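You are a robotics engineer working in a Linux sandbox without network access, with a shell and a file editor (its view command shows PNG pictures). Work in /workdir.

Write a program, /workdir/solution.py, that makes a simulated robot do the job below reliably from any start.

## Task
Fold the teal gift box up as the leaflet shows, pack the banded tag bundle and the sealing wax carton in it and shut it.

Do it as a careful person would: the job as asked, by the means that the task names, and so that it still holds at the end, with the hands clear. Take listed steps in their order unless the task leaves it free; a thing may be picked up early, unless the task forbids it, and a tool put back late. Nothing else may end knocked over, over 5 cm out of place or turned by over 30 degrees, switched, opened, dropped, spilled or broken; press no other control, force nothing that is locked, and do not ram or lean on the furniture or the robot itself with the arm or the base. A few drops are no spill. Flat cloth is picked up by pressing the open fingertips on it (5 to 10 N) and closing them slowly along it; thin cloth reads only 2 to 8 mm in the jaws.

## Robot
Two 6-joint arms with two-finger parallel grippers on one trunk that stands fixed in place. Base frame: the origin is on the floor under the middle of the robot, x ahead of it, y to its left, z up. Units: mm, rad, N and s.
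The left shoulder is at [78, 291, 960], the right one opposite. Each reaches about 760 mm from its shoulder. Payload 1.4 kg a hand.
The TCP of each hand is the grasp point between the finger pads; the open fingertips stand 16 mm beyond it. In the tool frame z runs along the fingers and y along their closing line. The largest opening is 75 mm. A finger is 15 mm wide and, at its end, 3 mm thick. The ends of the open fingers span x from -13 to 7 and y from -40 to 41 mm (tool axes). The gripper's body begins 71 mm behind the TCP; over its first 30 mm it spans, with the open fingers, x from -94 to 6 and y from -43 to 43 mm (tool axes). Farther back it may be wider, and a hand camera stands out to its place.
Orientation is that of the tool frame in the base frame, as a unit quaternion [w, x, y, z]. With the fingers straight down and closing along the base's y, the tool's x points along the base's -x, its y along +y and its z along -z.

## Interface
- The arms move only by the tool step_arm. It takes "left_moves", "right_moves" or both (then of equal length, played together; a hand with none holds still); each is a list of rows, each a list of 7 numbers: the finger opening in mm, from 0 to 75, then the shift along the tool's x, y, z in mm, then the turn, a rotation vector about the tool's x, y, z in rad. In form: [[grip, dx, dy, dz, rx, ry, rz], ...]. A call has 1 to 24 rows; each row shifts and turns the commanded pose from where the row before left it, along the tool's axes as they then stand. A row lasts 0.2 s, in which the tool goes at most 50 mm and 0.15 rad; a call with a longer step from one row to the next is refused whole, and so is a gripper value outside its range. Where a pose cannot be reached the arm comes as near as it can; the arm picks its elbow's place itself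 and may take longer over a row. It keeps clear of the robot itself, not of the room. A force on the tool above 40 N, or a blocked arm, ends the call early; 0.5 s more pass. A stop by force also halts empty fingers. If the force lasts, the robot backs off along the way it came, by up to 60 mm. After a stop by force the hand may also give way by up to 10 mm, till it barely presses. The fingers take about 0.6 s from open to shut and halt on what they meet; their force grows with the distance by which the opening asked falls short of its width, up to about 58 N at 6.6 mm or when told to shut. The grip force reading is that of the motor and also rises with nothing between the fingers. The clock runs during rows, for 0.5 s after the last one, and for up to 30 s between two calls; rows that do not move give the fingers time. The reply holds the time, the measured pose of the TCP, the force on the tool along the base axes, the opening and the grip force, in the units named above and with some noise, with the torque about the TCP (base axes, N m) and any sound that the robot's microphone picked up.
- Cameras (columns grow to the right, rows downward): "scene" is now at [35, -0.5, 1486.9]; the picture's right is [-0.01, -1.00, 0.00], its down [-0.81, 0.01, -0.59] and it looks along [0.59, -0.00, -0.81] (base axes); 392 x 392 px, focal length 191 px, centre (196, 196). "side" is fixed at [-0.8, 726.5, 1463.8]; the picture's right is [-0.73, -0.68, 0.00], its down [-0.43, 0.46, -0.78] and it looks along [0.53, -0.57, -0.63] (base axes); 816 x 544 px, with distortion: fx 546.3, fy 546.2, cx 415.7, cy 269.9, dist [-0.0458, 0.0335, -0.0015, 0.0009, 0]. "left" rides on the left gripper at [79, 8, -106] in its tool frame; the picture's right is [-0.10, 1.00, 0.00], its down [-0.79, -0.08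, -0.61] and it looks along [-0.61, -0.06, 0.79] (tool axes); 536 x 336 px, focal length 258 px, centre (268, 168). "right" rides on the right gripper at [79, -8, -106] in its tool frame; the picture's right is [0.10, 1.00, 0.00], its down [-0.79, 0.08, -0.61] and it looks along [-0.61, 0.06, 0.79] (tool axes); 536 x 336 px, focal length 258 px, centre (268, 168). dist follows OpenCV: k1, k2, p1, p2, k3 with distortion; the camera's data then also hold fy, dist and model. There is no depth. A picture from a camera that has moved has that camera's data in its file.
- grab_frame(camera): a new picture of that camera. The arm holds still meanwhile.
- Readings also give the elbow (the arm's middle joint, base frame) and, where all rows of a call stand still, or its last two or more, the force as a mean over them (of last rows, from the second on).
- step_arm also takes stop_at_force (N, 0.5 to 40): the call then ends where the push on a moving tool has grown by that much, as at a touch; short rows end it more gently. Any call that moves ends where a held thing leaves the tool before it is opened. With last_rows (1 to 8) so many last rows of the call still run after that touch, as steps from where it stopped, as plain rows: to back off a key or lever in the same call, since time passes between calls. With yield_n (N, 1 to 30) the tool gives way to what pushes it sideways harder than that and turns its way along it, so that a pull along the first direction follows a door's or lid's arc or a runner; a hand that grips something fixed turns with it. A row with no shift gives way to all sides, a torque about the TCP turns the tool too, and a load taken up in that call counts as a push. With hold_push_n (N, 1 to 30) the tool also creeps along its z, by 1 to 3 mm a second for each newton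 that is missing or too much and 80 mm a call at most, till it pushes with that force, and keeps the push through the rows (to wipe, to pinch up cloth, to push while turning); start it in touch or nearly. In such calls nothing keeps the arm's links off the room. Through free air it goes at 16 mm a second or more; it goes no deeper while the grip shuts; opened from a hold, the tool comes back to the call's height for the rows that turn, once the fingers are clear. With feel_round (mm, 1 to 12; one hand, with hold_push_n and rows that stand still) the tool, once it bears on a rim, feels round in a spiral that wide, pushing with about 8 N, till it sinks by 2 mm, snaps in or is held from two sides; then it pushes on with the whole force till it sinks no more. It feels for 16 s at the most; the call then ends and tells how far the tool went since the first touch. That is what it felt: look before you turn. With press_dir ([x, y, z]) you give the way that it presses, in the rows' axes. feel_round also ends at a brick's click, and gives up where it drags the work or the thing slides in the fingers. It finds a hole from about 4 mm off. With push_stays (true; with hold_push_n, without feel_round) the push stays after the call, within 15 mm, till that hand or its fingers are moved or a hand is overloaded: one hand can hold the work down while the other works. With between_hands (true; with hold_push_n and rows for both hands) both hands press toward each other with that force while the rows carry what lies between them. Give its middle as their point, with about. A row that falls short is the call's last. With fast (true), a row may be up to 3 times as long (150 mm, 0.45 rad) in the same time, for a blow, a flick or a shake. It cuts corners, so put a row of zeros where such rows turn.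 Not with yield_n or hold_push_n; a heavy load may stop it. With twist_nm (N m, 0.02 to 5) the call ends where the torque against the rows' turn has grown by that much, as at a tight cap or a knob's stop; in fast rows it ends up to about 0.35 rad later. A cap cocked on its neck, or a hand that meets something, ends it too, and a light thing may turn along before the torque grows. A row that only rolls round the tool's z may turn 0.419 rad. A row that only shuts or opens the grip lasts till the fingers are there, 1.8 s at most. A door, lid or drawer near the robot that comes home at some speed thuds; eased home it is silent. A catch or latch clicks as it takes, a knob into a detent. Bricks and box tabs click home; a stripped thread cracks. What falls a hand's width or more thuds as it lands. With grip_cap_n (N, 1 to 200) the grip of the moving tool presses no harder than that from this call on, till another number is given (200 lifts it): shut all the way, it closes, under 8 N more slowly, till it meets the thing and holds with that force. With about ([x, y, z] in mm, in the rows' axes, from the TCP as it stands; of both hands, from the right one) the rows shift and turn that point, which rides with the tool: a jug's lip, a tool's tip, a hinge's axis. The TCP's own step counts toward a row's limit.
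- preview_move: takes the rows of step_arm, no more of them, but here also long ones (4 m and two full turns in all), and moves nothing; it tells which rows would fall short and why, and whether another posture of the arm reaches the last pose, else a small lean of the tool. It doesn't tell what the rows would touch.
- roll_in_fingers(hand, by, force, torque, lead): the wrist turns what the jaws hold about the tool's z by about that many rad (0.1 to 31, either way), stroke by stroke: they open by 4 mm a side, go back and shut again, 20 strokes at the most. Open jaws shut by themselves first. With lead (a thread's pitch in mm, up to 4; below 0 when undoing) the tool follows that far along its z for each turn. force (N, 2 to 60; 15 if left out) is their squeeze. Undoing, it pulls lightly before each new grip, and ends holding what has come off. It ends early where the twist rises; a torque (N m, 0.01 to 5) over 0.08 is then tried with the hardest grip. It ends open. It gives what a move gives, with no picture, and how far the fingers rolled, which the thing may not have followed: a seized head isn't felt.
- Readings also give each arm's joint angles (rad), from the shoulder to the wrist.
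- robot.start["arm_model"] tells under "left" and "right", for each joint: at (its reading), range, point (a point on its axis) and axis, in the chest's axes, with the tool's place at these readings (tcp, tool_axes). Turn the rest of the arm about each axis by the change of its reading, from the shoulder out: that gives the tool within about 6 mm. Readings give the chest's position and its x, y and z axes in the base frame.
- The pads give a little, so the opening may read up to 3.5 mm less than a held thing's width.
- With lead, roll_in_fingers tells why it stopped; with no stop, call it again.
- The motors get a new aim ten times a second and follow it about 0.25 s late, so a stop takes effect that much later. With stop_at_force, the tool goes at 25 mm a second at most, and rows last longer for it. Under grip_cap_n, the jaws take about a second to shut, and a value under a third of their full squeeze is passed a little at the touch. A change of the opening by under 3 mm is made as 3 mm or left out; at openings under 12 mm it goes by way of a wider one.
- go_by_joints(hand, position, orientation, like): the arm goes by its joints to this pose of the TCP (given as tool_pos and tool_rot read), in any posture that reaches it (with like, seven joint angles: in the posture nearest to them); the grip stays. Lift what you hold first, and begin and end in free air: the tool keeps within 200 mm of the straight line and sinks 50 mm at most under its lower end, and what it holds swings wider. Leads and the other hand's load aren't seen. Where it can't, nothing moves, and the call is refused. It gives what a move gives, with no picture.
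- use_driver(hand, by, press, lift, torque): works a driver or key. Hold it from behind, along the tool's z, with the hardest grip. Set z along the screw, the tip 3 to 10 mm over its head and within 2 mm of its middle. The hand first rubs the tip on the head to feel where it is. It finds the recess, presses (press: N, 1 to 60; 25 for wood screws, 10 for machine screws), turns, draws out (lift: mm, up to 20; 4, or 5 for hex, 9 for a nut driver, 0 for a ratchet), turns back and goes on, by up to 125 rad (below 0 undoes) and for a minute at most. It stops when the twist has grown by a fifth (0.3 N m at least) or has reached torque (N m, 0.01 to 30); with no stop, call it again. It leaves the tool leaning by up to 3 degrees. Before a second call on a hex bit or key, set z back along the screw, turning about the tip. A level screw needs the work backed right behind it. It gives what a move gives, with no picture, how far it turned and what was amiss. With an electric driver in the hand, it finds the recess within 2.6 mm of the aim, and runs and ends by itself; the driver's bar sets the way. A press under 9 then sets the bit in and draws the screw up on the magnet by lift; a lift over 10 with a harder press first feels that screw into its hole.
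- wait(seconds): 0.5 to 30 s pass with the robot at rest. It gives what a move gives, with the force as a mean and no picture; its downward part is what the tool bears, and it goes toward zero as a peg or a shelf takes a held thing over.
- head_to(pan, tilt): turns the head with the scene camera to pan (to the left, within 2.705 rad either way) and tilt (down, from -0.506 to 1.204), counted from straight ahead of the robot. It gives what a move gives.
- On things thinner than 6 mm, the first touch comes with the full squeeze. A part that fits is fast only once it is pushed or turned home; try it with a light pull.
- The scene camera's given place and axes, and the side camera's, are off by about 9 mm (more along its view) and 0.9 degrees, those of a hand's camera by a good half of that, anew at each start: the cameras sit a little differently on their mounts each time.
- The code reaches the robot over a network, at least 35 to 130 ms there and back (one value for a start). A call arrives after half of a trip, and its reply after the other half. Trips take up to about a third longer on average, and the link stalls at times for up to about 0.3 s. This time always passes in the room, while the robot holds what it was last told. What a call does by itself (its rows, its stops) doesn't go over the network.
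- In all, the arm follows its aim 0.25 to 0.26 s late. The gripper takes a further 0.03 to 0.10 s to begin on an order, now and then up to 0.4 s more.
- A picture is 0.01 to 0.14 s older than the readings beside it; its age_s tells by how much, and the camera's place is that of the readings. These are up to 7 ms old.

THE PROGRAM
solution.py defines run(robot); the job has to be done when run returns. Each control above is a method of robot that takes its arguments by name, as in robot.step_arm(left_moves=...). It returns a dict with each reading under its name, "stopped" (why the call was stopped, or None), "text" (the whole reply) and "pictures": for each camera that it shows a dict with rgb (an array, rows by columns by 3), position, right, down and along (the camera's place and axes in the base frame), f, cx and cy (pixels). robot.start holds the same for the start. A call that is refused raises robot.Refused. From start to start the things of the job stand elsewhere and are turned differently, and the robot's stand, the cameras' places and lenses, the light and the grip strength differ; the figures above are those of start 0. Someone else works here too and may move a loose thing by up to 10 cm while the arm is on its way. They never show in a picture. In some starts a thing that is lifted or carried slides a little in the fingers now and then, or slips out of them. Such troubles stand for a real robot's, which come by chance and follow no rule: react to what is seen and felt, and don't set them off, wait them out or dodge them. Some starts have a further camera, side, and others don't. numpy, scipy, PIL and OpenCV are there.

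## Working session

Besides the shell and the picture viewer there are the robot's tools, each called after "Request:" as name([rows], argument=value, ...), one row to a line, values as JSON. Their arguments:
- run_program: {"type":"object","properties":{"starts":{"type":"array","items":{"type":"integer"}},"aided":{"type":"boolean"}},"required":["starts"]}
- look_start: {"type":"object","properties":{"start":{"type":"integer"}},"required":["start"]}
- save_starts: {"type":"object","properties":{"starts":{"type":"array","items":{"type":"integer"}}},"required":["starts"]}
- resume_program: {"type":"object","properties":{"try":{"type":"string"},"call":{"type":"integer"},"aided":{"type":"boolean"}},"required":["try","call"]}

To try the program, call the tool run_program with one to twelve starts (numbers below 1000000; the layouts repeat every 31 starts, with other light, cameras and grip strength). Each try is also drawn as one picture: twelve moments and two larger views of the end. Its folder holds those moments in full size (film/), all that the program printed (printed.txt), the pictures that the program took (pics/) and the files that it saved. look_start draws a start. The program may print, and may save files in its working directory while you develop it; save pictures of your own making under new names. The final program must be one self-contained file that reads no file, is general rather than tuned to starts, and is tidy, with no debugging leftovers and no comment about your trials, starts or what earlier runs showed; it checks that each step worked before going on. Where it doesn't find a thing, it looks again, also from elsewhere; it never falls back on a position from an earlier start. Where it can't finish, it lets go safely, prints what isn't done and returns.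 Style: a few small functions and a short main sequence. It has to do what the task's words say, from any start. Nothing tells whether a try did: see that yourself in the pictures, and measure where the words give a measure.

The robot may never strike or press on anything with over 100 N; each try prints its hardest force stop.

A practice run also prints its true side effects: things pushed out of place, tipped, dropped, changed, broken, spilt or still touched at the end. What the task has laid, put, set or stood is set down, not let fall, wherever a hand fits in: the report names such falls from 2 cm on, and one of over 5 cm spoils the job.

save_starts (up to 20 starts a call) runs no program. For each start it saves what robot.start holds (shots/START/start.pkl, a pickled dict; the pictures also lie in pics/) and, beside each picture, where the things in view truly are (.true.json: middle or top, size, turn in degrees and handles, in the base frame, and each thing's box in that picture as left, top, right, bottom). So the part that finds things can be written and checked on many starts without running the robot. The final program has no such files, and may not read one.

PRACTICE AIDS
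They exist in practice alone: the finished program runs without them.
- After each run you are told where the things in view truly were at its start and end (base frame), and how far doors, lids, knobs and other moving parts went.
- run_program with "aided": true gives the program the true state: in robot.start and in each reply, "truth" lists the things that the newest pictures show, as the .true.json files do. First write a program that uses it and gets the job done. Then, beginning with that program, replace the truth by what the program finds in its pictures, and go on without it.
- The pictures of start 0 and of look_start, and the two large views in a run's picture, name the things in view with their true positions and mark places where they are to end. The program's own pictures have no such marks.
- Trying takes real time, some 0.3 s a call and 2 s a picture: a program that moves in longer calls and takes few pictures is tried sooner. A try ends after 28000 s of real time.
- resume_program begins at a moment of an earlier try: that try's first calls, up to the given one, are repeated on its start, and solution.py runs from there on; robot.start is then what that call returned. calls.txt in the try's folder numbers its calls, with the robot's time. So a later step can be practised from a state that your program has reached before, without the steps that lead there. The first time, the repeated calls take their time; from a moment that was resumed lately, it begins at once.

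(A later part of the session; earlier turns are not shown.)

```bash
cd /workdir; cat src/h_front.py src/k_main.py; cat dev/devrig.py dev/p0.py dev/b.sh
```

```text
# ---------------------------------------------------------------- the front wall

FRONT = ('front', 'top', 'inner')
LOCKED = {'near': 90, 'far': 90, 'near front ear': 90, 'far front ear': 90, 'front': 90, 'top': 85, 'inner': 95}


def behind_front(at, angle, radius, force, inward=0, pace=12):
    """The lower of two leaning fingertips on the front wall's outer face."""
    push = (force * sin(angle) + inward * cos(angle), force * cos(angle) - inward * sin(angle))
    return at(-radius * cos(angle) - HALF * sin(angle), max(HALF + radius * sin(angle) - HALF * cos(angle), 2), 55, 75, -1, push, pace)


def front_move(rig, build, folds, holder):
    return Move(rig, RIGHT, lambda **option: build(across((0, -86.6), 90, **option), rig.belief.angles()), ('base', *FRONT), folds, holder,
                along=((0, -12, 12), .0005), pitch=(range(-40, 41, 10), .002), flip=FLIPS)


def raise_aims(at, angles):
    """A fingertip wedges in under the front wall's top and swings the wall upright."""
    clear = min(apply(panel_frames(angles)['inner'], (0, -195, 0))[1] + 86.6 - 14, -73)
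    swing = [behind_front(at, a, 44, (6.4 * np.clip(a - angles['front'] + 6, 0, .6 * a + 6) + 2.5 * max(a - 70, 0)) / 44, 3)
             for a in (14, 30, 48, 66, 82, 96)]
    return dict(above=[at(clear, 62, 55, 75, -1)],
                land=[at(clear, 14, 55, 75, -1, pace=25), at(-74, 9, 55, 75, -1), *still(at(-74, -1, 55, 75, -1, pace=5), 2), at(-74, 1, 55, 75, -1, (0, -4))],
                wedge=[at(-58, 1.5, 55, 75, -1, (2, -2), 10), at(-47, 2, 55, 75, -1, (4, -.5), 5)], swing=swing,
                free=[behind_front(at, 70, 44, 2, pace=25), behind_front(at, 48, 44, 0, pace=25), at(-58, 50, 55, 75, -1), at(-62, 66, 55, 75, -1)])


def roll_aims(at, angles):
    """The lower fingertip holds the front wall upright while the upper one turns the inner wall down over the ears."""
    rest = angles['front']
    force, first = (6.4 * (90 - rest) + 70) / 35, behind_front(at, rest, 35, 0)
    rolling = [at(-HALF, z, tilt, width, -1, (share * force + 2, -down), 14) for z, tilt, width, share, down in (
        (35, 60, 58, 1, 0), (33, 46, 51, .9, 3), (32, 34, 46, .7, 9), (27, 28, 42, .6, 11), (22, 22, 37, .55, 11), (18, 18, 24, .45, 8), (17, 8, 15, .3, 4))]

    def pinched(tilt):
        return at(-HALF, 16, tilt, 9, -1, (2, -2), 20, 0)
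    return dict(above=[first.eased(0, -36, 50)], near=[first.eased(0, -33, 23), first.eased(0, -6, 4)],
                push=[behind_front(at, rest + t * (90 - rest), 35, t * force) for t in (0, .33, .67, 1)] + still(behind_front(at, 90, 35, force + 3), 2),
                roll=rolling, pinch=[pinched(0)], wiggle=[pinched(7), pinched(-7), pinched(0)],
                free=[*[at(3, 17, 0, 44)] * 2, at(3, 76, 0, 44)])


def raise_move(rig):
    return front_move(rig, raise_aims, {'swing': {'front': 90}, 'free': {'front': 50}}, press_move(rig, LEFT, [(0, 20), (0, 50)], 20))


def roll_move(rig):
    folds = {'push': {**LOCKED, 'top': 12, 'inner': 55}, **dict.fromkeys(('roll', 'pinch', 'wiggle', 'free'), LOCKED)}
    return front_move(rig, roll_aims, folds, pinch_move(rig, LEFT, 20, ((0, 20, 40, 55), 0), True))


def click_move(rig):
    def build(flip, pitch, lean):
        aim = Aim((0, -83.3, 54 + 7.5 * abs(sin(pitch))), hand_axes(180 * flip, lean, 0, pitch), 36, push=(0, 0, -24), pace=8)
        return dict(above=[aim.eased(0, 0, 28)], press=landing(aim) + still(aim, 4),
                    harder=still(aim.but(push=(0, 0, -31)), 4), free=[aim.eased(), aim.eased(0, 0, 28)])
    return Move(rig, LEFT, build, CREASES, flip=FLIPS, pitch=PITCHES, lean=(range(-20, 21, 10), .004))


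def expect_all(rig, angles, spread):
    for name, angle in angles.items():
        rig.belief.expect(name, angle, spread)


def raise_front(rig):
    for _ in range(4):
        if rig.belief.angles()['front'] > 36:
            return
        move = raise_move(rig)
        move.begin()
        if move.do('above', 'land'):
            rig.touched(RIGHT, 0)
        move.do('wedge', brace=.7)
        move.insist('swing', 6, .7)
        move.aims['last'] *= 3
        move.do('last', 'free', brace=.7) or move.let_go()
        move.holder.let_go()
        expect_all(rig, {'near': 75, 'far': 75, 'near front ear': 74, 'far front ear': 74}, 5)
        rig.belief.expect('front', 42, 16)
        sight(rig, RIGHT, 6, 3)
    raise Trouble('the front wall does not come up')


def straighten(rig, side):
    """Nudges a side wall upright, as the rising front wall tips it outward."""
    move = max((pinch_move(rig, hand, 3, ((20, 0, 40), 0), True, [side]) for hand in HANDS), key=lambda one: one.fitness(rig.belief.place[None])[0])
    move.begin()
    if move.take_hold():
        move.let_go()
        rig.belief.expect(SIDES[side], 80, 3)


def roll_over(rig):
    """Turns the inner wall down; tells whether it stays."""
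    move, before = roll_move(rig), rig.belief.angles()
    move.choose()
    straighten(rig, -move.holder.option['side'])
    move.begin(choose=False)
    rolled = move.do('above', 'near', 'push', brace=.7, grip_cap_n=32) and move.do('roll', brace=.7)
    if rolled and rig.arms[RIGHT].width < 26:
        move.do('pinch', grip_cap_n=200)
        move.do('wiggle')
    rolled = rolled and 4 < rig.arms[RIGHT].width < 17
    if not rolled:
        move.aims['free'] = [aim.eased() for aim in (*move.aims['roll'][::-2], *move.aims['push'][3::-3], *move.aims['near'][::-1], *move.aims['above'])]
    move.let_go()
    move.holder.let_go()
    if rolled:
        expect_all(rig, LOCKED, 4)
    else:
        expect_all(rig, {'front': 52, 'top': 25, 'inner': 55, 'near front ear': 75, 'far front ear': 75}, 12)
    if not sight(rig, RIGHT, 7, 4):
        expect_all(rig, {name: before[name] for name in FRONT}, 25)
        rig.look('scene')
    return rig.belief.angles()['front'] > 78 and bent(rig, 'top') > 155


def lock_front(rig):
    rig.heard = ''
    for _ in range(4):
        make_room(rig, [roll_move(rig)], enough=.02)
        if roll_over(rig):
            break
    else:
        raise Trouble('the inner wall does not stay down')
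    for attempt in range(4):
        move = click_move(rig)
        move.begin()
        move.do('above', 'press', *['harder'] * (attempt > 0), 'free') or move.let_go()
        sight(rig, move.hand)
        if 'click' in rig.heard:
            return expect_all(rig, LOCKED, 1)
    raise Trouble("the inner wall's tabs do not click home")


# ---------------------------------------------------------------- the job

# Where each hand hovers to learn its own errors from the flat blank: u, v, height, roll.
VIEWS = {RIGHT: [(-40, -130, 110, 0), (30, -120, 70, 55), (-80, -90, 65, -55)],
         LEFT: [(-20, 60, 110, 0), (0, 210, 80, -50), (0, -60, 70, 50), (50, 20, 65, -65)]}


def view_move(rig, hand, u, v, height, roll):
    heading = bearing(rig, hand, u, v)

    def build(lean, nearer):
        return dict(above=[Aim((u - nearer * cos(heading), v - nearer * sin(heading), height), hand_axes(heading + 90 + roll, lean, heading), 75)])
    return Move(rig, hand, build, lean=(range(0, 46, 5), .001), nearer=((0, -40, 40, 80, 120), .0004))


def survey(rig):
    rig.table = Table(rig, search(rig, (450, 170, 5), (190, 210, 54)))
    for hand, views in VIEWS.items():
        for view in views:
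            view_move(rig, hand, *view).begin()
        rig.park(hand)
    picture = rig.picture('scene')
    rig.table = Table(rig, picture if rig.look('scene', picture) else search(rig, rig.belief.place.copy(), (112, 112, 36)))


def front_moves(rig):
    return [raise_move(rig), roll_move(rig)]


def lid_moves(rig):
    return [crease_move(rig), sweep_move(rig)]


def fold_sides(rig):
    fold(rig, 'top', lambda: [fold_move(rig, name) for name in SIDES.values()])
    first, second = sorted(SIDES.values(), key=lambda name: -fold_move(rig, name).fitness(rig.belief.place[None])[0])
    fold(rig, first)
    fold(rig, second, lambda: [raise_move(rig)])
    fold(rig, first)


def fold_front(rig):
    ears = [name for name in CREASES if name.endswith(' ear')]
    make_room(rig, [ear_move(rig, name) for name in ears], lambda: front_moves(rig), .03)
    fold_ears(rig, ears, lambda: front_moves(rig))
    make_room(rig, front_moves(rig), enough=.05)
    raise_front(rig)
    lock_front(rig)


def fold_lid(rig):
    names = ['flap', 'far wing', 'near wing', 'far wing']
    for i, name in enumerate(names):
        fold(rig, name, lambda: [fold_move(rig, later) for later in names[i + 1:3]])


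def pack_box(rig):
    pack(rig, lambda: lid_moves(rig))


def shut_box(rig):
    fold_lid(rig)
    fold_ears(rig, ['far back ear', 'near back ear'])
    make_room(rig, lid_moves(rig) + [tuck_move(rig, 32)], enough=.05)
    shut(rig)


def withdraw(rig):
    """Eases off, opens the jaws and takes both hands away."""
    for hand in HANDS:
        T = rig.tool(hand)
        here = Aim(apply(T, FINGERTIPS), T[:3, :3], min(rig.arms[hand].width + 15, 75))
        rig.go({hand: [here, here]}, pose(), grip_cap_n=200)
        rig.rise(hand, 110)
    rig.park(*HANDS)


STEPS = [('find the blank', survey), ('fold up the sides', fold_sides), ('fold in the ears and lock the front wall', fold_front),
         ("fold up the lid's wings and flap", fold_lid), ('pack the tag bundle and the wax carton', pack_box), ('shut the box', shut_box)]


def run(robot):
    rig = Rig(robot)
    for done, (_, step) in enumerate(STEPS):
        try:
            step(rig)
        except (Trouble, robot.Refused) as trouble:
            print(f'Stopped: {trouble}. Not done:', '; '.join(name for name, _ in STEPS[done:]) + '.')
            break
    else:
        print('The box is folded, packed and shut.')
    with suppress(Trouble, robot.Refused):
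        withdraw(rig)

import os, pickle, time, traceback
def fmt(v,n=0): return '['+' '.join(f'{x:.{n}f}' for x in v)+']'
SHORT={'left side':'near','right side':'far','front wall':'front','wall top':'top','inner wall':'inner','back wall':'back','lid':'lid','lid flap':'flap',
 'left front ear':'near front ear','right front ear':'far front ear','left back ear':'near back ear','right back ear':'far back ear','left lid wing':'near wing','right lid wing':'far wing'}
ABB={n:(''.join(w[0] for w in n.split()) if ' ' in n else n) for n in CREASES}
START=int(os.getcwd().split('start')[-1].split('_')[0]) if 'start' in os.getcwd() else -1
LINES=[]
def log(*a): LINES.append(' '.join(map(str,a))); open('log.txt','a').write(LINES[-1]+'\n')
def draw(belief,c,k=1):
    im=cv2.resize(c['rgb'][...,::-1],None,fx=k,fy=k,interpolation=cv2.INTER_CUBIC); T=inv(belief.camera(c))@belief.box()
    for n,F in panel_frames(belief.angles()).items():
        Q=apply(T@F,raised(PANELS[n][3]))
        for a,b in zip(Q,np.roll(Q,1,0)):
            if min(a[2],b[2])>10: cv2.line(im,*[tuple(int(v) for v in np.clip(((project(c,x)+.5)*k-.5)*16,-1e6,1e6)) for x in(a,b)],(0,0,255),1,cv2.LINE_AA,4)
    return im
class Spy:
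    def __init__(s,robot): s.r=robot; s.n=0; s.truth={}; s.start=robot.start; s.Refused=robot.Refused; s.log=[]; s.fresh=set(); s.t=0; s.note(robot.start); s.shown={}
    def note(s,r):
        s.fresh=set()
        for t in r.get('truth') or []: n=t['name'].replace('teal gift box ',''); s.truth[SHORT.get(n,n)]=t; s.fresh.add(SHORT.get(n,n))
        s.t=r.get('time',s.t)
    def __getattr__(s,name):
        def call(**kw):
            if s.t>LIMIT: raise TimeoutError
            r=getattr(s.r,name)(**kw); s.n+=1; s.note(r)
            s.log.append((s.n,name,kw,{k:v for k,v in r.items() if k not in('pictures','text','truth')},s.angles()))
            for k,v in r.items():
                if (k in('stopped','heard') or k.startswith(('left hand','right hand'))) and v: log(f'   !{s.n} {k[:22]}: {str(v)[:80]}')
            return r
        return call
    def angles(s): return {n:t['now'] for n,t in s.truth.items() if 'now' in t}
    def place(s): t=s.truth['teal gift box']; return vec(*t['centre'][:2],t['yaw'])
    def changes(s):
        new={n:a for n,a in s.angles().items() if abs(a-s.shown.get(n,0))>1.5}; s.shown.update(new); out=[f'{ABB[n]}={a:.0f}' for n,a in new.items()]
        for n,t in s.truth.items():
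            if 'centre' in t and 'now' not in t and 'yaw' in t and n not in CREASES:
                p=vec(*t['centre'],t['yaw'])
                if n not in s.shown: s.shown[n]=p
                elif (abs(p-s.shown[n])>(3,3,30 if 'box' in n else 3,1.5)).any(): s.shown[n]=p; out.append(n.split()[-1]+fmt(p[[0,1,3]] if 'box' in n else p))
        return ' '.join(out)
def say(g,*a): log(g.robot.n,f'{g.robot.t:.0f}s',*a,g.robot.changes())
def wrap(owner,name):
    def deco(f):
        old=owner[name] if isinstance(owner,dict) else getattr(owner,name); new=lambda *a,**k: f(old,*a,**k)
        owner.__setitem__(name,new) if isinstance(owner,dict) else setattr(owner,name,new)
    return deco
def mark(g,name=''):
    d=dict(rig={k:v for k,v in vars(g).items() if k not in('robot','arms','belief','table')},n=g.robot.n,truth=g.robot.truth,arms={h:vars(a) for h,a in g.arms.items()},belief=vars(g.belief),table=g.table and vars(g.table))
    pickle.dump(d,open(f'state{g.robot.n}.pkl','wb')); say(g,'MARK',name)
def revive(robot,state):
    d=pickle.load(open(state,'rb')); g=Rig.__new__(Rig); g.__dict__.update(d['rig']); g.robot=robot; robot.n=d['n']; robot.truth={**d['truth'],**robot.truth}
    g.arms={h:Arm(h) for h in HANDS}; g.belief=Belief(d['belief']['mounts']); g.belief.__dict__.update(d['belief']); g.table=Table.__new__(Table); g.table.__dict__.update(d['table'])
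    for h in HANDS: g.arms[h].__dict__.update(d['arms'][h])
    return g
FITS=[]; SNAP=True; LIMIT=900
def snap(g,name):
    cam='side' if 'side' in g.robot.start['pictures'] else 'scene'
    p=g.robot.grab_frame(camera=cam)['pictures'][cam]
    if 'rgb' not in p or 'position' not in p: return
    c=apply(inv(camera_pose(p)),apply(g.belief.box(),(0,20,30))); x,y=project(p,c); k=p['f']/c[2]; s=420/(460*k)
    cv2.imwrite(f'd{g.robot.n:03d}_{name}.jpg',cv2.warpAffine(p['rgb'][...,::-1],np.array([[s,0,210-s*x],[0,s,170-s*y]]),(420,320),flags=cv2.INTER_CUBIC))
@wrap(Fit,'solve')
def _(old,s):
    r=old(s); FITS.append(s.agreement(r[0])); return r
@wrap(Fit,'surprises')
def _(old,s,z):
    r=old(s,z)
    if r: log('   SURPRISE',{ABB[k]:v for k,v in r.items()})
    return r
@wrap(Rig,'look')
def _(old,g,camera,picture=None):
    picture=picture or g.picture(camera); b=g.belief
    pickle.dump(dict(picture={k:v for k,v in picture.items() if k not in('teal','blue')},belief=vars(b),truth=g.robot.truth,fresh=g.robot.fresh),open(f'look{g.robot.n:03d}.pkl','wb'))
    tip=lambda: apply(inv(b.box())@g.tool(camera),FINGERTIPS) if camera in HANDS else b.place.copy()
    before=tip(); ok=old(g,camera,picture); t=g.robot.angles(); a=b.angles()
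    wrong=' '.join(f'{ABB[n]}:{a[n]:.0f}/{t[n]:.0f}' for n in t if abs(a[n]-t[n])>4 and n in g.robot.fresh)
    e=b.place-g.robot.place() if 'teal gift box' in g.robot.fresh else np.zeros(3)
    say(g,f'look {camera[0]} {FITS[-1][0]:.0f}/{FITS[-1][1]}{"" if ok else " BAD"} d{fmt(tip()-before)}',('E'+fmt(e))*int((abs(e)>(5,5,2)).any()),wrong and 'W '+wrong,'|')
    cv2.imwrite(f'fit{g.robot.n:03d}.jpg',draw(b,picture)); return ok
@wrap(Move,'do')
def _(old,m,*stages,**kw):
    r=old(m,*stages,**kw); g=m.rig; h=m.hand
    if SNAP and stages[-1] not in('above','free','grip','land','level','last','wedge') and m.build.__qualname__[:5] not in('press','pinch','fold_'): snap(g,h[0]+'_'+stages[-1])
    if stages[-1] not in('above','free') or len(stages)>1:
        held=m.holder and hasattr(m.holder,'landed') and kw.get('brace')
        say(g,' ',h[0],'+'.join(stages),f'e{fmt(g.off_aim(h,m.aims[stages[-1]][-1]))} g{g.arms[h].width:.0f}/{g.reply[h+"_gripper_force"]:.0f}',
            f'o{g.outer_share(h,m.aims["level"][0]):.2f}' if stages[-1] in('land','level') and 'level' in m.aims else f'F{norm(m.aims["last"][-1].push):.1f}' if stages[-1]=='last' else '',
            'h'+fmt(g.off_aim(m.holder.hand,m.holder.aims['hold'][-1])-m.holder.landed) if held else '')
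    return r
@wrap(Move,'settle_on')
def _(old,m,n):
    old(m,n); log('  >',m.build.__qualname__.split('.')[0],m.hand[0],*[f'{k[:2]}{v}' for k,v in m.option.items()],f's{m.scores(m.rig.belief.place[None])[0,n]:.2f} c{m.costs[n]:.2f} pair{getattr(m,"score",0):.2f}')
@wrap(globals(),'shift_box')
def _(old,g,mover,goal):
    say(g,'SHIFT',fmt(g.belief.place),'->',fmt(goal)); old(g,mover,goal)
@wrap(Item,'locate')
def _(old,s,g,picture,middle,reach,*a):
    r=old(s,g,picture,middle,reach,*a)
    if reach[2]<90:
        t=g.robot.truth.get(s.name); say(g,'locate',s.name.split()[-1],picture['name'][0],f'{r[0]:.2f}',fmt(r[1]),t and 'true'+fmt([*t['centre'],t['yaw']]))
        pickle.dump(dict(picture={k:v for k,v in picture.items() if k not in('teal','blue')},belief=vars(g.belief),truth=g.robot.truth,args=(s.name,middle,reach,*a)),open(f'item{g.robot.n:03d}.pkl','wb'))
    return r
@wrap(Rig,'play')
def _(old,g,path,**kw):
    for h in path[0]:
        m=min(joint_room(p[h][0]) for p in path)
        if m<-.005: log('   UNREACHABLE',h,round(m,2),fmt(min((p[h][0] for p in path),key=joint_room),2))
    return old(g,path,**kw)
for _n in ('survey','fold','fold_ears','raise_front','straighten','roll_over','lock_front','pack','crease_lid','shut'):
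    @wrap(globals(),_n)
    def _(old,g,*a,_n=_n,**k):
        log('==',_n,*[x for x in a if isinstance(x,str)]); r=old(g,*a,**k); mark(g,_n); return r
STATE=None
def plan(): return [survey,fold_sides,fold_front,fold_lid,pack_box,shut_box]
def run(robot):
    t=time.time(); robot=Spy(robot); g=revive(robot,STATE) if STATE else Rig(robot)
    try:
        for step in plan():
            try: step(g)
            except Trouble as e: say(g,'TROUBLE',e); print('TROUBLE',e); withdraw(g); break
        else: withdraw(g)
    except Exception: log(traceback.format_exc()); print(LINES[-1][-300:])
    finally: pickle.dump(robot.log,open('log.pkl','wb')); print('real',round(time.time()-t),'sim',round(robot.t))
LIMIT=1000
#!/bin/bash
cd /workdir; cat src/[a-y]_*.py dev/devrig.py "$@" > solution.py; python3 -m py_compile solution.py && echo built
```

```bash
cd /workdir; cat src/c_see.py
```

```text
# ---------------------------------------------------------------- seeing

def camera_pose(picture):
    return pose(picture['position'], rot(rotvec(np.array([picture['right'], picture['down'], picture['along']]).T)))


def project(picture, points):
    """Pixels of points that are given in the camera's frame."""
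    return points[..., :2] / np.maximum(points[..., 2:], 5) * picture['f'] + [picture['cx'] - .5, picture['cy'] - .5]


def along_normals(image, pixels, normals, steps, outside):
    at = pixels[:, None] + steps[None, :, None] * normals[:, None]
    return map_coordinates(image, [at[..., 1], at[..., 0]], order=1, cval=outside)


def rim_in_picture(picture, points, directions):
    """Pixels of rim points, the rim's normals there, and how a shift of a point moves it along its normal."""
    pixels = project(picture, points)
    run = project(picture, points + directions) - pixels
    normals = np.c_[-run[:, 1], run[:, 0]] / (norm(run, axis=1)[:, None] + 1e-9)
    depth = np.maximum(points[:, 2:], 5)
    return pixels, normals, np.c_[normals, -(normals * points[:, :2]).sum(1)[:, None] / depth] * picture['f'] / depth


def robust_step(J, offsets, prior, pull, scale):
    """One Gauss-Newton step that heeds outliers little; gives the step and its information matrix."""
    step = np.zeros(J.shape[1])
    for _ in range(4):
        weights = 1 / (1 + ((offsets - J @ step) / scale) ** 2) / (2 * scale) ** 2
        information = J.T @ (J * weights[:, None]) + prior
        step = np.linalg.solve(information, J.T @ (weights * offsets) - pull)
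    return step, information


FINGER = np.array([(7.4, 56.8, -42.5), (7.4, 51.9, -30.5), (7.4, 46.7, -18.5), (7.4, 43.4, -6.5), (7.4, 41.6, 5.5), (7.4, 40, 13.5),
                   (7.4, 37.5, 13.5), (-3.5, 37.5, 13.5), (-11.2, 37.5, 5.5), (-20.4, 37.5, -6.5), (-28, 37.5, -18.5),
                   (-35.9, 37.5, -30.5), (-44.5, 37.5, -42.5)])


def find_mount(picture, hand):
    """Where a hand's camera truly sits on the tool, from the outline of the open fingers in its picture."""
    s = SIDE[hand]
    T = inv(pose((79.3, 7.3 * s, -106.2), rot(rotvec(np.array([[-.098 * s, -.788, -.608], [.995, -.077 * s, -.06 * s], [0, -.611, .792]])))))
    points, directions = [], []
    for side in (-1, 1):
        for a, b in zip(FINGER[:-1] * (1, side, 1), FINGER[1:] * (1, side, 1)):
            n = max(2, int(norm(b - a) / 2.5))
            points += [a + (b - a) * (i + .5) / n for i in range(n)]
            directions += [(b - a) * side / norm(b - a)] * n
    green = cv2.GaussianBlur(picture['rgb'][..., 1].astype(np.float32), (0, 0), .7)
    prior, total = np.diag(vec(5, 5, 5, .008, .008, .008) ** -2), np.zeros(6)
    for reach in (24, 20, 14, 10, 7, 5, 3, 3):
        X = apply(T, points)
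        pixels, normals, G = rim_in_picture(picture, X, directions @ T[:3, :3].T)
        steps = np.arange(-reach - 1, reach + 1.1, .25)
        shade = along_normals(green, pixels, normals, steps, np.nan)
        rise = np.nan_to_num(shade[:, 8:] - shade[:, :-8])
        contrast = rise / (np.nan_to_num(shade[:, :-8]) + 30)
        rise *= abs(np.arange(rise.shape[1]) - contrast.argmax(1)[:, None]) <= 8
        weights = np.maximum(rise - .5 * rise.max(1)[:, None], 0) + 1e-9
        offsets, ok = weights @ steps[4:-4] / weights.sum(1), contrast.max(1) > .2
        step, _ = robust_step(np.c_[G, np.cross(X, G)][ok], offsets[ok], prior, prior @ total, max(reach / 4, .6))
        total += step
        T = nudge(step) @ T
    return inv(T)


def tealness(rgb):
    r, g, b = cv2.split(cv2.GaussianBlur(rgb.astype(np.float32), (0, 0), .6))
    return (np.minimum(g, 1.15 * b) - r) / (g + 25), (g + b) / 2 - r


def first_hit(frames, points):
    """For the ray through each point, at what share of the way to it each panel is met; inf where it is not."""
    met = np.full((len(frames), len(points)), np.inf)
    for i, (name, M) in enumerate(frames.items()):
        rays, eye, (normals, levels) = points @ M[:3, :3], -M[:3, 3] @ M[:3, :3], EDGES[name]
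        for z in (-HALF, HALF):
            share = (z - eye[2]) / (rays[:, 2] + 1e-9)
            inside = ((eye[:2] + share[:, None] * rays[:, :2]) @ normals < levels + .3).all(1) & (share > 0)
            met[i] = np.where(inside, np.minimum(met[i], share), met[i])
    return met


def visible_rim(picture, T, angles, wanted=PANELS):
    """Where a camera sees teal end (T: box to camera): points, the rim's directions, and the panels' numbers."""
    frames, parts = {name: T @ F for name, F in panel_frames(angles).items()}, []
    for i, (name, M) in enumerate(frames.items()):
        if name in wanted:
            rim, face = RIMS[name], np.sign(-M[:3, 3] @ M[:3, 2])
            X = apply(M, raised(rim, face * HALF))
            facing = -((rim[:, [3, 2]] * (1, -1)) @ M[:3, :2].T * X).sum(1) / norm(X, axis=1)
            parts.append(np.c_[X, face * rim[:, 2:4] @ M[:3, :2].T, np.full(len(X), i), facing, rim[:, 4], abs(M[:3, 3] @ M[:3, 2]) / norm(X, axis=1)])
    rim = np.vstack(parts)
    pixels, (height, width) = project(picture, rim[:, :3]), picture['teal'].shape
    rim = rim[(rim[:, 2] > 30) & (pixels > 4).all(1) & (pixels < (width - 5, height - 5)).all(1) & (rim[:, 9] * picture['f'] > .08 * rim[:, 2])]
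    X, directions, panels = rim[:, :3], rim[:, 3:6], rim[:, 6].astype(int)
    pixels, normals, _ = rim_in_picture(picture, X, directions)
    thick = 2 * HALF * np.maximum(rim[:, 7], 0) * picture['f'] / X[:, 2]
    past = np.c_[normals * (thick[:, None] + 3) / picture['f'], np.zeros(len(X))] * X[:, 2:]
    before, beyond = np.split(first_hit(frames, np.vstack([X, X + past])), 2, axis=1)
    before[panels, np.arange(len(X))] = np.inf
    ok = (before.min(0) > 1 - 3 / X[:, 2]) & (np.isinf(beyond.min(0)) | (rim[:, 8] * thick > 1.5))
    ok &= np.isfinite(along_normals(picture['teal'], pixels, normals, vec(-3, 0, 3), np.nan)).all(1)
    return X[ok], directions[ok], panels[ok]


def teal_ends(picture, pixels, normals, reach):
    """How far along each normal the teal ends; nan where it does not."""
    steps = np.arange(-reach - 3, reach + 3.1, .5)
    teal, blue = (along_normals(picture[key], pixels, normals, steps, np.nan) for key in ('teal', 'blue'))
    a, b, c = (blue[:, i:i - 12 or None] - blue[:, i + 4:i - 8] for i in (3, 4, 5))
    within, after = teal[:, 1:-11], np.minimum(np.minimum(teal[:, 8:-4], teal[:, 10:-2]), teal[:, 12:])
    hit = (b >= a) & (b > c) & (b > .35 * blue[:, 1:-11]) & (within > .14) & (after < .35 * within)
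    offsets = np.where(hit, steps[6:-6] + .25 * (c - a) / np.where(hit, 2 * b - a - c, 1), np.inf)
    offsets = offsets[np.arange(len(offsets)), abs(offsets).argmin(1)]
    return np.where(np.isfinite(offsets), offsets, np.nan)


CARRIES = np.array([[crease in lineage(name) for crease in CREASES] for name in PANELS])


class Fit:
    """Fits the box to one picture. z holds a nudge of its pose in the camera's frame, then the changes of the angles."""

    def __init__(self, picture, T, angles, spread):
        self.picture, self.T, self.angles, self.spread, self.prior = picture, T, angles, spread, inv(spread)

    def state(self, z):
        return nudge(z[:6]) @ self.T, dict(zip(CREASES, self.angles + z[6:]))

    def agreement(self, z, wanted=PANELS):
        """How many rim points are met, and how many should be in view."""
        X, directions, _ = visible_rim(self.picture, *self.state(z), wanted)
        pixels, normals, _ = rim_in_picture(self.picture, X, directions)
        return np.nansum(np.exp(-(teal_ends(self.picture, pixels, normals, 3) / 1.8) ** 2)) if len(X) else 0, len(X)

    def score(self, z, wanted=PANELS):
        met, seen = self.agreement(z, wanted)
        return met - .4 * seen - .5 * z @ self.prior @ z

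    def refine(self, z, reaches):
        """Draws the rim to the nearest ends of teal within a shrinking reach; gives z and its information matrix."""
        information = self.prior
        for reach in reaches:
            T, angles = self.state(z)
            X, directions, panels = visible_rim(self.picture, T, angles)
            if len(X) < 10:
                break
            pixels, normals, G = rim_in_picture(self.picture, X, directions)
            J, frames = np.c_[G, np.cross(X - z[:3], G), CARRIES[panels]], panel_frames(angles)
            for i, name in enumerate(CREASES):
                M, (_, point, axis, _) = T @ frames[name], PANELS[name]
                J[:, 6 + i] *= np.radians((X - apply(M, (*point, 0))) @ np.cross(np.eye(3), M[:3, :2] @ axis).T * G).sum(1)
            offsets = teal_ends(self.picture, pixels, normals, reach)
            ok = np.isfinite(offsets)
            step, information = robust_step(J[ok], offsets[ok], self.prior, self.prior @ z, max(reach / 4, .7))
            z = z + step
        return z, information

    def scan(self, z):
        """Tries each doubtful crease at all its likely angles."""
        for i, name in enumerate(CREASES):
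            spread, unit = np.sqrt(self.spread[6 + i, 6 + i]), np.arange(len(z)) == 6 + i
            if spread > 2.5:
                carried = [other for other in PANELS if name in lineage(other)]
                trials = np.r_[z[6 + i], np.linspace(-2.8, 2.8, min(int(3 * spread), 45)) * spread]
                z = max((np.where(unit, max(turn, -self.angles[i]), z) for turn in trials), key=lambda t: self.score(t, carried))
        return z

    def surprises(self, z):
        """The folded sides, ears and wings that are plainly not where z has them, with the angles that suit the picture best."""
        found = {}
        for i, name in enumerate(CREASES):
            carried, now = [other for other in PANELS if name in lineage(other)], self.angles[i] + z[6 + i]
            met, seen = self.agreement(z, carried) if now > 10 and name.startswith(('near', 'far')) else (0, 0)
            if met >= .5 * seen - 2:
                continue
            trials = {angle: z + (angle - now) * (np.arange(len(z)) == 6 + i) for angle in range(0, 97, 3)}
            scores = {angle: vec(1, -.5) @ self.agreement(trial, carried) - .01 * abs(angle - now) for angle, trial in trials.items()}
            angle = max(scores, key=scores.get)
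            if scores[angle] > max(met - .5 * seen + 4, -2):
                found[name], z = angle, trials[angle]
        return found

    def solve(self):
        """The best z of up to a few beginnings, with its information matrix."""
        X = visible_rim(self.picture, *self.state(np.zeros(len(self.spread))))[0]
        X = X if len(X) else self.T[None, :3, 3]
        moves = np.array([np.c_[np.eye(3), np.cross(np.eye(3), p).T] * self.picture['f'] / max(p[2], 60) for p in X[::10]])[:, :2]
        reach = np.clip(2.5 * np.sqrt((moves @ self.spread[:6, :6] * moves).sum(2).max(1)).mean(), 8, 50)
        reaches, root, chance, found = [int(r) for r in np.geomspace(reach, 4, 6)], np.linalg.cholesky(self.spread), np.random.default_rng(0), []
        for attempt in range(5):
            z = self.refine(root @ chance.normal(size=len(root)) * (attempt > 0), reaches)[0]
            found.append(self.refine(self.scan(z), (6, 4, 3, 3)))
            met, seen = self.agreement(found[-1][0])
            if met > .72 * seen:
                break
        return max(found, key=lambda fit: self.score(fit[0]))


class Belief:
    """A Kalman filter over the errors of both arms and of the scene camera, the box's place and its creases' angles."""
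    ARM = {LEFT: 0, RIGHT: 27}
    SCENE, PLACE, ANGLE = 54, 60, 63
    LOCAL = [1.2] * 3 + [.005] * 3

    def __init__(self, mounts):
        arm = [.035] * 6 + [.003, .003, .008] + [2] * 3 + [.015] * 3 + [3] * 3 + [.008] * 3 + self.LOCAL
        spread = vec(*arm, *arm, 7, 7, 12, .015, .015, .015, 100, 100, 30, *[.3] * len(CREASES))
        self.x, self.P, self.mounts = np.zeros(len(spread)), np.diag(spread ** 2), mounts

    def errors(self, hand, x=None):
        """An arm's joint offsets, sag, tool error (with what is peculiar to this posture) and base error."""
        e = (self.x if x is None else x)[self.ARM[hand]:]
        sag = np.eye(3, 6, 1) * e[6:9, None]
        return e[:6], sag, nudge(e[9:15] + e[21:27]), pose(SHOULDER[hand]) @ nudge(e[15:21]) @ pose(-SHOULDER[hand])

    def tool(self, hand, q, x=None):
        """Where the tool truly is at these joint readings."""
        offsets, sag, tool, base = self.errors(hand, x)
        return base @ forward(hand, q + offsets + weight_torques(hand, q) @ sag) @ tool

    def joints(self, hand, T):
        """The joint readings at which the tool truly has that pose."""
        offsets, sag, tool, base = self.errors(hand)
        q = backward(hand, inv(base) @ T @ inv(tool)) - offsets
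        return q - weight_torques(hand, q) @ sag

    def camera(self, picture, x=None):
        x = self.x if x is None else x
        if picture['name'] == 'scene':
            return camera_pose(picture) @ nudge(x[self.SCENE:self.PLACE])
        return self.tool(picture['name'], picture['joints'], x) @ self.mounts[picture['name']]

    @property
    def place(self):
        return self.x[self.PLACE:self.ANGLE]

    def box(self, x=None):
        return flat_pose(*(self.x if x is None else x)[self.PLACE:self.ANGLE])

    def angles(self):
        return dict(zip(CREASES, self.x[self.ANGLE:]))

    def doubt(self, name):
        return np.sqrt(self.P.diagonal()[self.ANGLE + CREASES.index(name)])

    def assume(self, first, values, spreads):
        for i, (value, spread) in enumerate(zip(values, spreads), first):
            self.P[i, :] = self.P[:, i] = 0
            self.x[i], self.P[i, i] = value, spread ** 2

    def expect(self, name, angle, spread):
        self.assume(self.ANGLE + CREASES.index(name), [angle], [spread])

    def new_posture(self, hand):
        self.assume(self.ARM[hand] + 21, np.zeros(6), self.LOCAL)

    def unsettle(self, shift, turn):
        """The box may have moved by about so much, and its creases may have crept."""
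        loose = np.arange(self.PLACE, len(self.x))
        self.P[loose, loose] += vec(shift, shift, turn, *[.02 * abs(a) + .1 for a in self.x[self.ANGLE:]]) ** 2

    def learn(self, measure, value, spread):
        """Takes in that measure(x) is about `value`."""
        now = measure(self.x)
        H = np.array([(measure(self.x + 1e-4 * unit) - now) / 1e-4 for unit in np.eye(len(self.x))])
        gain = self.P @ H / (H @ self.P @ H + spread ** 2)
        self.x, self.P = self.x + gain * (value - now), self.P - np.outer(gain, H @ self.P)

    def see(self, picture, first=True):
        """Takes in a picture if the box in it is about as believed, and tells whether it was."""
        T = inv(self.camera(picture)) @ self.box()

        def change(x):
            D = inv(self.camera(picture, x)) @ self.box(x) @ inv(T)
            return np.r_[D[:3, 3], rotvec(D[:3, :3] * 1.) if abs(D[:3, :3] - np.eye(3)).max() > 1e-3 else (D[2, 1], D[0, 2], D[1, 0]), (x - self.x)[self.ANGLE:]]

        A = np.array([change(self.x + 1e-4 * unit) / 1e-4 for unit in np.eye(len(self.x))]).T
        spread = A @ self.P @ A.T + np.diag(vec(.3, .3, .4, .0012, .0012, .002, *[.01] * len(CREASES)) ** 2)
        fit = Fit(picture, T, self.x[self.ANGLE:], spread)
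        z, information = fit.solve()
        met, seen = fit.agreement(z)
        surprises = fit.surprises(z) if first and met > .4 * seen else {}
        for name, angle in surprises.items():
            self.expect(name, angle, 6)
        if surprises:
            return self.see(picture, False)
        if met < max(12, .5 * seen):
            return False
        gain = self.P @ A.T @ fit.prior
        x = self.x + gain @ z
        self.x, self.P = x + gain @ (A @ (x - self.x) - change(x)), self.P - gain @ (spread - inv(information)) @ gain.T
        return True
```

```bash
cd /workdir; cat dev/rsim.py; cat dev/res.py; tail -n 3 /tmp/es_a.log /tmp/es_b.log
```

```text
"""quasi-static batch simulation of the roll (dev only). x inward, z up from the front hinge axis, u lateral."""
import numpy as np,sys
exec(open('/workdir/src/a_geo.py').read())
D=np.pi/180
PL=[(413,133,0),(360,170,0),(420,120,-15),(380,150,20),(450,110,5),(400,190,-10)]
def tool_of(place,x,z,tilt,w,pitch):
    B=flat_pose(*place)@flat_pose(0,-86.6,90,0); R=hand_axes(0,tilt,0,pitch); pt=vec(0,-w/2,TIP)
    return B@pose(vec(x,0,z+1.4)-R@pt,R),pt,B
def best_pitch(place,W):
    return max(range(-40,41,10),key=lambda p:min(min(joint_room(backward(RIGHT,tool_of(place,*w[:4],p)[0])) for w in W),.14)-.002*abs(p))
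def scen(n,seed=0,splits=((30,30),),**kw):
    r=np.random.default_rng(seed); S={}
    sp=np.array(splits,float)[np.arange(n)%len(splits)]; S['split']=np.arange(n)%len(splits)
    S['t0'],S['i0']=(sp+r.normal(0,2.5,(n,2))).T; S['vt']=sp[:,0]<10; S['vi']=sp[:,1]<10
    S['f0']=r.uniform(42,54,n); S['s0']=r.uniform(78,81,n); S['e0']=r.uniform(72,84,n)
    S['mu']=r.uniform(.35,.45,n); S['muf']=r.uniform(.85,1.3,n); S['k']=r.uniform(.8,1.2,(n,7))*r.uniform(.9,1.1,(n,1))
    S['dx']=r.normal(0,2.5,n); S['dz']=r.normal(0,2.5,n); S['dth']=r.normal(0,1,n)*D; S['st']=r.uniform(.7,1.4,(n,6)); S['pl']=r.integers(0,len(PL),n)
    S['held']=np.ones(n,bool); S['bias']=r.normal(0,.4,(n,6))*STICTION
    for k,v in kw.items(): S[k]=S[k]*0+v
    return S
def simulate(W,S,dt=.04,trace=False):
    """W rows: x,z,tilt,w,Fx,Fz,cap,duration"""
    W=np.array(W,float); n=len(S['mu']); W=W if W.ndim==3 else np.repeat(W[None],n,0)
    ts=np.r_[0,np.cumsum(W[0,1:,7])]; T=np.arange(0,ts[-1]+.3,dt); rowsT=np.arange(0,T[-1]+.4,.2)
    M=np.array([np.interp(rowsT,ts,e) for e in np.eye(len(ts))]).T; path=M@W[...,:7]
    pit=np.array([best_pitch(p,W[0]) for p in PL])[S['pl']]; B=(flat_pose(*np.array(PL,float)[S['pl']].T)@flat_pose(0,-86.6,90,0))[:,None]
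    R=spin(path[...,2]*D,(0,-1,0))@hand_axes(0)@spin(pit*D,(0,1,0))[:,None]; pt=np.stack([0*path[...,3],-path[...,3]/2,0*path[...,3]+TIP],-1)
    Tt=B@pose(np.stack([path[...,0],0*path[...,0],path[...,1]+1.4],-1)-(R@pt[...,None])[...,0],R); qs=backward(RIGHT,Tt); slack=np.zeros_like(qs)
    for k in range(1,len(rowsT)): slack[:,k]=np.clip(slack[:,k-1]+(qs[:,k]-qs[:,k-1])/.002,-1,1)
    F=turned(B,np.stack([path[...,4],0*path[...,4],path[...,5]],-1)); cs=pushing(RIGHT,qs,pt,F)-qs+STICTION*slack+S['bias'][:,None]
    pl,ln,_=chain(RIGHT,qs); vv=np.cross(ln,apply(Tt,FINGERTIPS)[...,None,:]-pl)@B[...,:3,:3]; js=np.stack([vv[...,0],vv[...,2],-(ln@B[...,:3,1:2])[...,0]],-2)
    def ip(A):
        k=T/.2; i=k.astype(int); f=(k-i).reshape(-1,*[1]*(A.ndim-2)); return A[:,i]*(1-f)+A[:,i+1]*f
    QW,QC,JJ,P=ip(qs),ip(cs),ip(js),ip(path)
    # dofs: f t i sA eA sB eB | dq6 | w
    q=np.zeros((n,14)); q[:,:7]=np.c_[S['f0'],S['t0'],S['i0'],np.where(S['held'],89,81),S['e0'],S['s0'],S['e0']]*D; q[:,13]=P[:,0,3]
    K=vec(6.4,3.1,3.1,5.7,1.3,5.7,1.3)*S['k']/D; band=vec(5,6,6,8.5,8,8.5,8)*D; fr=K*band
    rest=q[:,:7]-band; rest[:,[3,5]]=72.5*D; virgin=np.c_[S['vt'],S['vi']]; rest[:,1:3][virgin]=0
    KP=STIFFNESS*1000; fj=KP*STICTION*S['st']; v=np.zeros((n,14)); out=[]; ar=np.arange(n)
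    KN=60.; L=vec(51,6.7,47.7); lam=None
    for k in range(len(T)):
        x,z,tilt,w,_,_,cap=P[:,k].T; J3=JJ[:,k]; qdot=(QW[:,k]-QW[:,max(k-1,0)])/dt
        def centre(p): p=p.T; return np.c_[p[0]+p[3]/2*cos(p[2]),p[1]+p[3]/2*sin(p[2]),p[2]*D]
        hw=centre(P[:,max(k-1,0)]); hv=(centre(P[:,k])-hw)/dt
        h=hw+np.c_[S['dx'],S['dz'],S['dth']]+(J3@q[:,7:13,None])[...,0]
        ang=np.cumsum(q[:,:3],1); d=np.stack([-np.cos(ang),np.sin(ang)],-1); H=np.concatenate([np.zeros((n,1,2)),np.cumsum(d*L[:,None],1)],1)
        def chainJ(p,j):       # velocity (x,z) of a point on panel j
            J=np.zeros((n,2,14))
            for m in range(j+1): r=p-H[:,m]; J[:,0,m]=r[:,1]; J[:,1,m]=-r[:,0]
            return J
        jaw=np.c_[np.cos(h[:,2]),np.sin(h[:,2])]; up=np.c_[-jaw[:,1],jaw[:,0]]
        def handJ(p,s):
            r=p-h[:,:2]; J=np.zeros((n,2,14)); J[:,0,7:13]=J3[:,0]-r[:,1:]*J3[:,2]; J[:,1,7:13]=J3[:,1]+r[:,:1]*J3[:,2]; J[:,:,13]=s*jaw/2
            return J,hv[:,:2]+hv[:,2:]*np.c_[-r[:,1],r[:,0]]
        C=[]
        def near(p,j):
            a=np.clip(((p-H[:,j])*d[:,j]).sum(1),0,L[j]); c=H[:,j]+a[:,None]*d[:,j]; e=p-c; r=norm(e,axis=1)+1e-9; return c,e/r[:,None],r
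        def add(gap_,nn,J2,v0,mu,Ju=None):
            tt=np.c_[-nn[:,1],nn[:,0]]; R=np.stack([nn,tt],1)
            C.append((gap_,np.concatenate([R@J2,np.zeros((n,1,14)) if Ju is None else Ju[:,None]],1),np.c_[(R@v0[...,None])[...,0],np.zeros(n)],mu))
        for b in(3,5):
            s,e=q[:,b],q[:,b+1]; rad=np.c_[np.cos(s),0*s,np.sin(s)]; inn=np.c_[-np.sin(s),0*s,np.cos(s)]; X=vec(0,1,0)   # (u out,x,z)
            al=-np.cos(e)[:,None]*X+np.sin(e)[:,None]*inn; no=np.sin(e)[:,None]*X+np.cos(e)[:,None]*inn
            for (a,l,o),js in(((49.3,37.7,1.4),(1,2)),((49.3,37.7,-1.4),(0,1,2)),((39.5,58,-1.4),(0,)),((4,58,-1.4),(0,)),((8,58,1.4),(2,)),((39.5,58,1.4),(2,))):
                p3=a*rad+l*al+o*no+3.3*X; Je=np.zeros((n,3,14)); Je[:,0,b]=-p3[:,2]; Je[:,2,b]=p3[:,0]; Je[:,:,b+1]=l*no-o*al
                for j in js:
                    c,nn,r=near(p3[:,1:],j); inw=np.c_[d[:,j,1],-d[:,j,0]]; sg=np.where(((nn*inw).sum(1)<-.99)&(r<4),-1,1)
                    add(sg*r-1.4,nn*sg[:,None],Je[:,1:]-chainJ(c,j),np.zeros((n,2)),S['mu'],Je[:,0])
        for s in(-1,1):
            tip=h[:,:2]+s*jaw*(q[:,13:]/2+1.)+up*1.
            for j in range(3):
                c,nn,r=near(tip,j); Jh,v0=handJ(c,s); add(r-2.4,nn,Jh-chainJ(c,j),v0,S['muf'])
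                p=H[:,j+1]; a=((p-tip)*up).sum(1); g=((tip-p)*jaw).sum(1)*s-2.4
                Jh,v0=handJ(p,s); add(np.where((a>0)&(g>-2.5),g,9),s*jaw,Jh-chainJ(p,j),v0,S['muf'])
        E=H[:,2]+51.6*d[:,2]; slot=(E[:,0]<7.6); Z=np.zeros((n,2)); one=np.ones((n,1))
        add(np.where(slot|(E[:,1]<.6),E[:,1]+.5,E[:,1]-1.4),one*vec(0,1),chainJ(E,2),Z,S['mu'])
        add(np.where(E[:,1]<1.1,7.6-E[:,0],9),one*vec(-1,0),chainJ(E,2),Z,S['mu'])
        G=np.stack([c[0] for c in C],1); J=np.stack([c[1] for c in C],1); V0=np.stack([c[2] for c in C],1); MU=np.stack([c[3] for c in C],1)
        act=np.argsort(G,1)[:,:12]; G,J,V0,MU=(A_[ar[:,None],act] for A_ in(G,J,V0,MU))
        Kh=K.copy(); Kh[:,1:3]=np.where(virgin,K[:,1:3]*4,K[:,1:3])
        Q=np.zeros((n,14)); Kd=np.zeros((n,14)); Q[:,:7]=-Kh*(q[:,:7]-rest); Kd[:,:7]=Kh
        Q[:,7:13]=KP*(QC[:,k]-q[:,7:13]); Kd[:,7:13]=KP
        def stop(i,lim,kk,on):
            on=on&(q[:,i]+v[:,i]*dt>lim); Q[:,i]-=on*kk*(q[:,i]-lim); Kd[:,i]+=on*kk
        stop(0,90.5*D,3e4,(q[:,3]>86*D)|(q[:,5]>86*D)); stop(3,92*D,2e4,True); stop(5,92*D,2e4,True); stop(1,135*D,1e4,True); stop(2,135*D,1e4,True)
        Q[:,3]-=S['held']*5e3*(q[:,3]-90*D); Kd[:,3]+=S['held']*5e3
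        fw=8.8*(w-q[:,13]); Q[:,13]=np.clip(fw,-cap,60)/1.; Kd[:,13]=np.where(fw>-cap,8.8,0)
        damp=np.r_[K[0]*.04,KP*.05,.15]*np.ones((n,1))
        for it in range(9):
            vc=(J@v[:,None,:,None])[...,0]+V0; g=G+vc[...,0]*dt; N=np.maximum(-g,0)*KN
            lam=N if it==0 else .5*(lam+N)
            on=(g<0)|(lam>.02)&(g<.02); ct=MU*lam/np.maximum(np.hypot(vc[...,1],vc[...,2]),.15)
            Wt=np.stack([on*KN*dt,ct,ct],-1); rhs=np.stack([on*KN*-G,0*G,0*G],-1)-Wt*V0
            Jf=J.reshape(n,-1,14); A=(Jf*Wt.reshape(n,-1,1)).swapaxes(1,2)@Jf; b=Q+(rhs.reshape(n,1,-1)@Jf)[:,0]
            dg=damp+Kd*dt; dg[:,:7]+=fr/np.maximum(abs(v[:,:7]),.004); cj=fj/np.maximum(abs(v[:,7:13]+qdot),.001); dg[:,7:13]+=cj; b[:,7:13]-=cj*qdot
            A[:,range(14),range(14)]+=dg; v=np.linalg.solve(A,b[...,None])[...,0]
        q=q+v*dt; q[:,13]=np.maximum(q[:,13],0)
        virgin=virgin&(abs(q[:,1:3]-rest[:,1:3])<17*D)
        grow=np.maximum(.5*q[:,:7]-rest,0)*dt/1.5; grow[:,1:3][virgin]=0; rest=rest+grow
        o=h[:,:2]-jaw*q[:,13:]/2
        out.append(np.c_[q[:,:7]/D,o,h[:,2]/D,q[:,13],-Q[:,13]])
    return T,np.array(out),ts
def good(o): e=o[-1]; return (e[:,0]>84)&(e[:,1]+e[:,2]>168)&(e[:,4]<97)&(e[:,6]<97)&(e[:,1]>66)
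def show(T,o,ts,k):
    for t in list(ts)+[T[-1]]:
        r=o[min(np.searchsorted(T,t),len(T)-1),k]; print(f'{t:4.1f} f{r[0]:3.0f} t{r[1]:3.0f} i{r[2]:3.0f} sA{r[3]:3.0f} eA{r[4]:4.0f} sB{r[5]:3.0f} eB{r[6]:4.0f} o({r[7]:.0f},{r[8]:.0f}) th{r[9]:.0f} w{r[10]:.0f} G{r[11]:.0f}')
def report(W,S,splits):
    T,o,ts=simulate(W,S); g=good(o); e=o[-1]
    lock=~g&(e[:,5]<87.5)&(e[:,6]<100); esc=~g&((e[:,4]>=100)|(e[:,6]>=100))
    print(' | '.join(f'{sp} {g[S["split"]==k].mean():.2f} L{lock[S["split"]==k].mean():.1f} E{esc[S["split"]==k].mean():.1f}' for k,sp in enumerate(splits)),f'all {g.mean():.2f}',flush=True); return T,o,ts
def behind(a,r): return -r*cos(a)-1.4*sin(a),r*sin(a)-1.4*cos(a)

def tips(f,total,r,rho,share=.45):
    t=total*share; A=51*vec(-cos(f),sin(f)); B=A+6.7*vec(-cos(f+t),sin(f+t)); a=f+total
    return vec(*behind(f,r)),B+rho*vec(-cos(a),sin(a))+1.4*vec(-sin(a),-cos(a))
def four(f,total,r,rho,tang,rad,dur,cap=32,f0=44,maxtilt=68):
    o,i=tips(f,total,r,rho); d=i-o; tilt=np.degrees(np.arctan2(d[1],d[0])); m=(o+i)/2; u=m/norm(m); F=(6.4*(f-f0)+30)/norm(m)*tang
    return (*o,min(tilt,maxtilt),min(norm(d),75),F*u[1]-rad*u[0],-F*u[0]-rad*u[1],cap,dur)
import os; os.environ['OMP_NUM_THREADS']=os.environ['OPENBLAS_NUM_THREADS']='1'
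import sys,time,pickle; sys.path.insert(0,'/workdir/dev'); from rsim import *
np.set_printoptions(precision=1,suppress=True,linewidth=150)
sp=((28,58),(33,32),(45,32),(58,28),(48,52),(70,8),(28,68))
def reward(o,W):
    e=o[-1]; tot=e[:,1]+e[:,2]; c=lambda x:np.clip(x,0,1); ears=(np.maximum(e[:,4],e[:,6])<97)
    return good(o)+.3*c((e[:,1]-45)/30)*(tot>150)+.4*c((tot-110)/65)*ears+.2*ears+.2*c((e[:,5]-80)/8)*ears-.02*np.maximum(abs(W[:,:,4])-7,0).sum(1)-.02*np.maximum(-W[:,:,5]-11,0).sum(1)
if __name__=='__main__':
    name=sys.argv[1]; W=np.array(pickle.load(open(f'/tmp/es_{name}.pkl','rb')),float); r=np.random.default_rng(int(time.time())); K=len(W)
    sig=np.zeros((K,8)); sig[3:,:6]=(2,2,3,2,1.2,1.2); sig[-5:,3]=0; sig[-5:,0]=0; sig[-3:,2]=1.5; sig[3,3]=0
    sm=np.exp(-.5*((np.arange(K)[:,None]-np.arange(K))/.8)**2); sm/=norm(sm,axis=1)[:,None]; m=0
    for g in range(int(sys.argv[2])):
        n=168; S=scen(n,r.integers(1e9),sp); S={k:np.concatenate([v,v]) for k,v in S.items()}; E=sm@r.normal(size=(n,K,8)); Ws=W+np.concatenate([E,-E])*sig
        Ws[...,3]=np.clip(Ws[...,3],0,75); Ws[...,2]=np.minimum(Ws[...,2],72)
        T,o,ts=simulate(Ws,S,.05); R=np.nan_to_num(reward(o,Ws)); gr=((R[:n]-R[n:])[:,None,None]*E).mean(0)/2; m=.6*m+gr
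        W=W+1.1*m*sig; W[:,3]=np.clip(W[:,3],0,75); W[:,2]=np.minimum(W[:,2],68)
        print(g,round(R.mean(),2),round(good(o).mean(),2),flush=True); pickle.dump(W,open(f'/tmp/es_{name}.pkl','wb'))
    print(W); report(W,scen(210,1,sp),sp)
==> /tmp/es_a.log <==
12 1.54 0.62
13 1.5 0.61
14 1.53 0.62

==> /tmp/es_b.log <==
13 1.49 0.58
14 1.54 0.59
15 1.59 0.62
```

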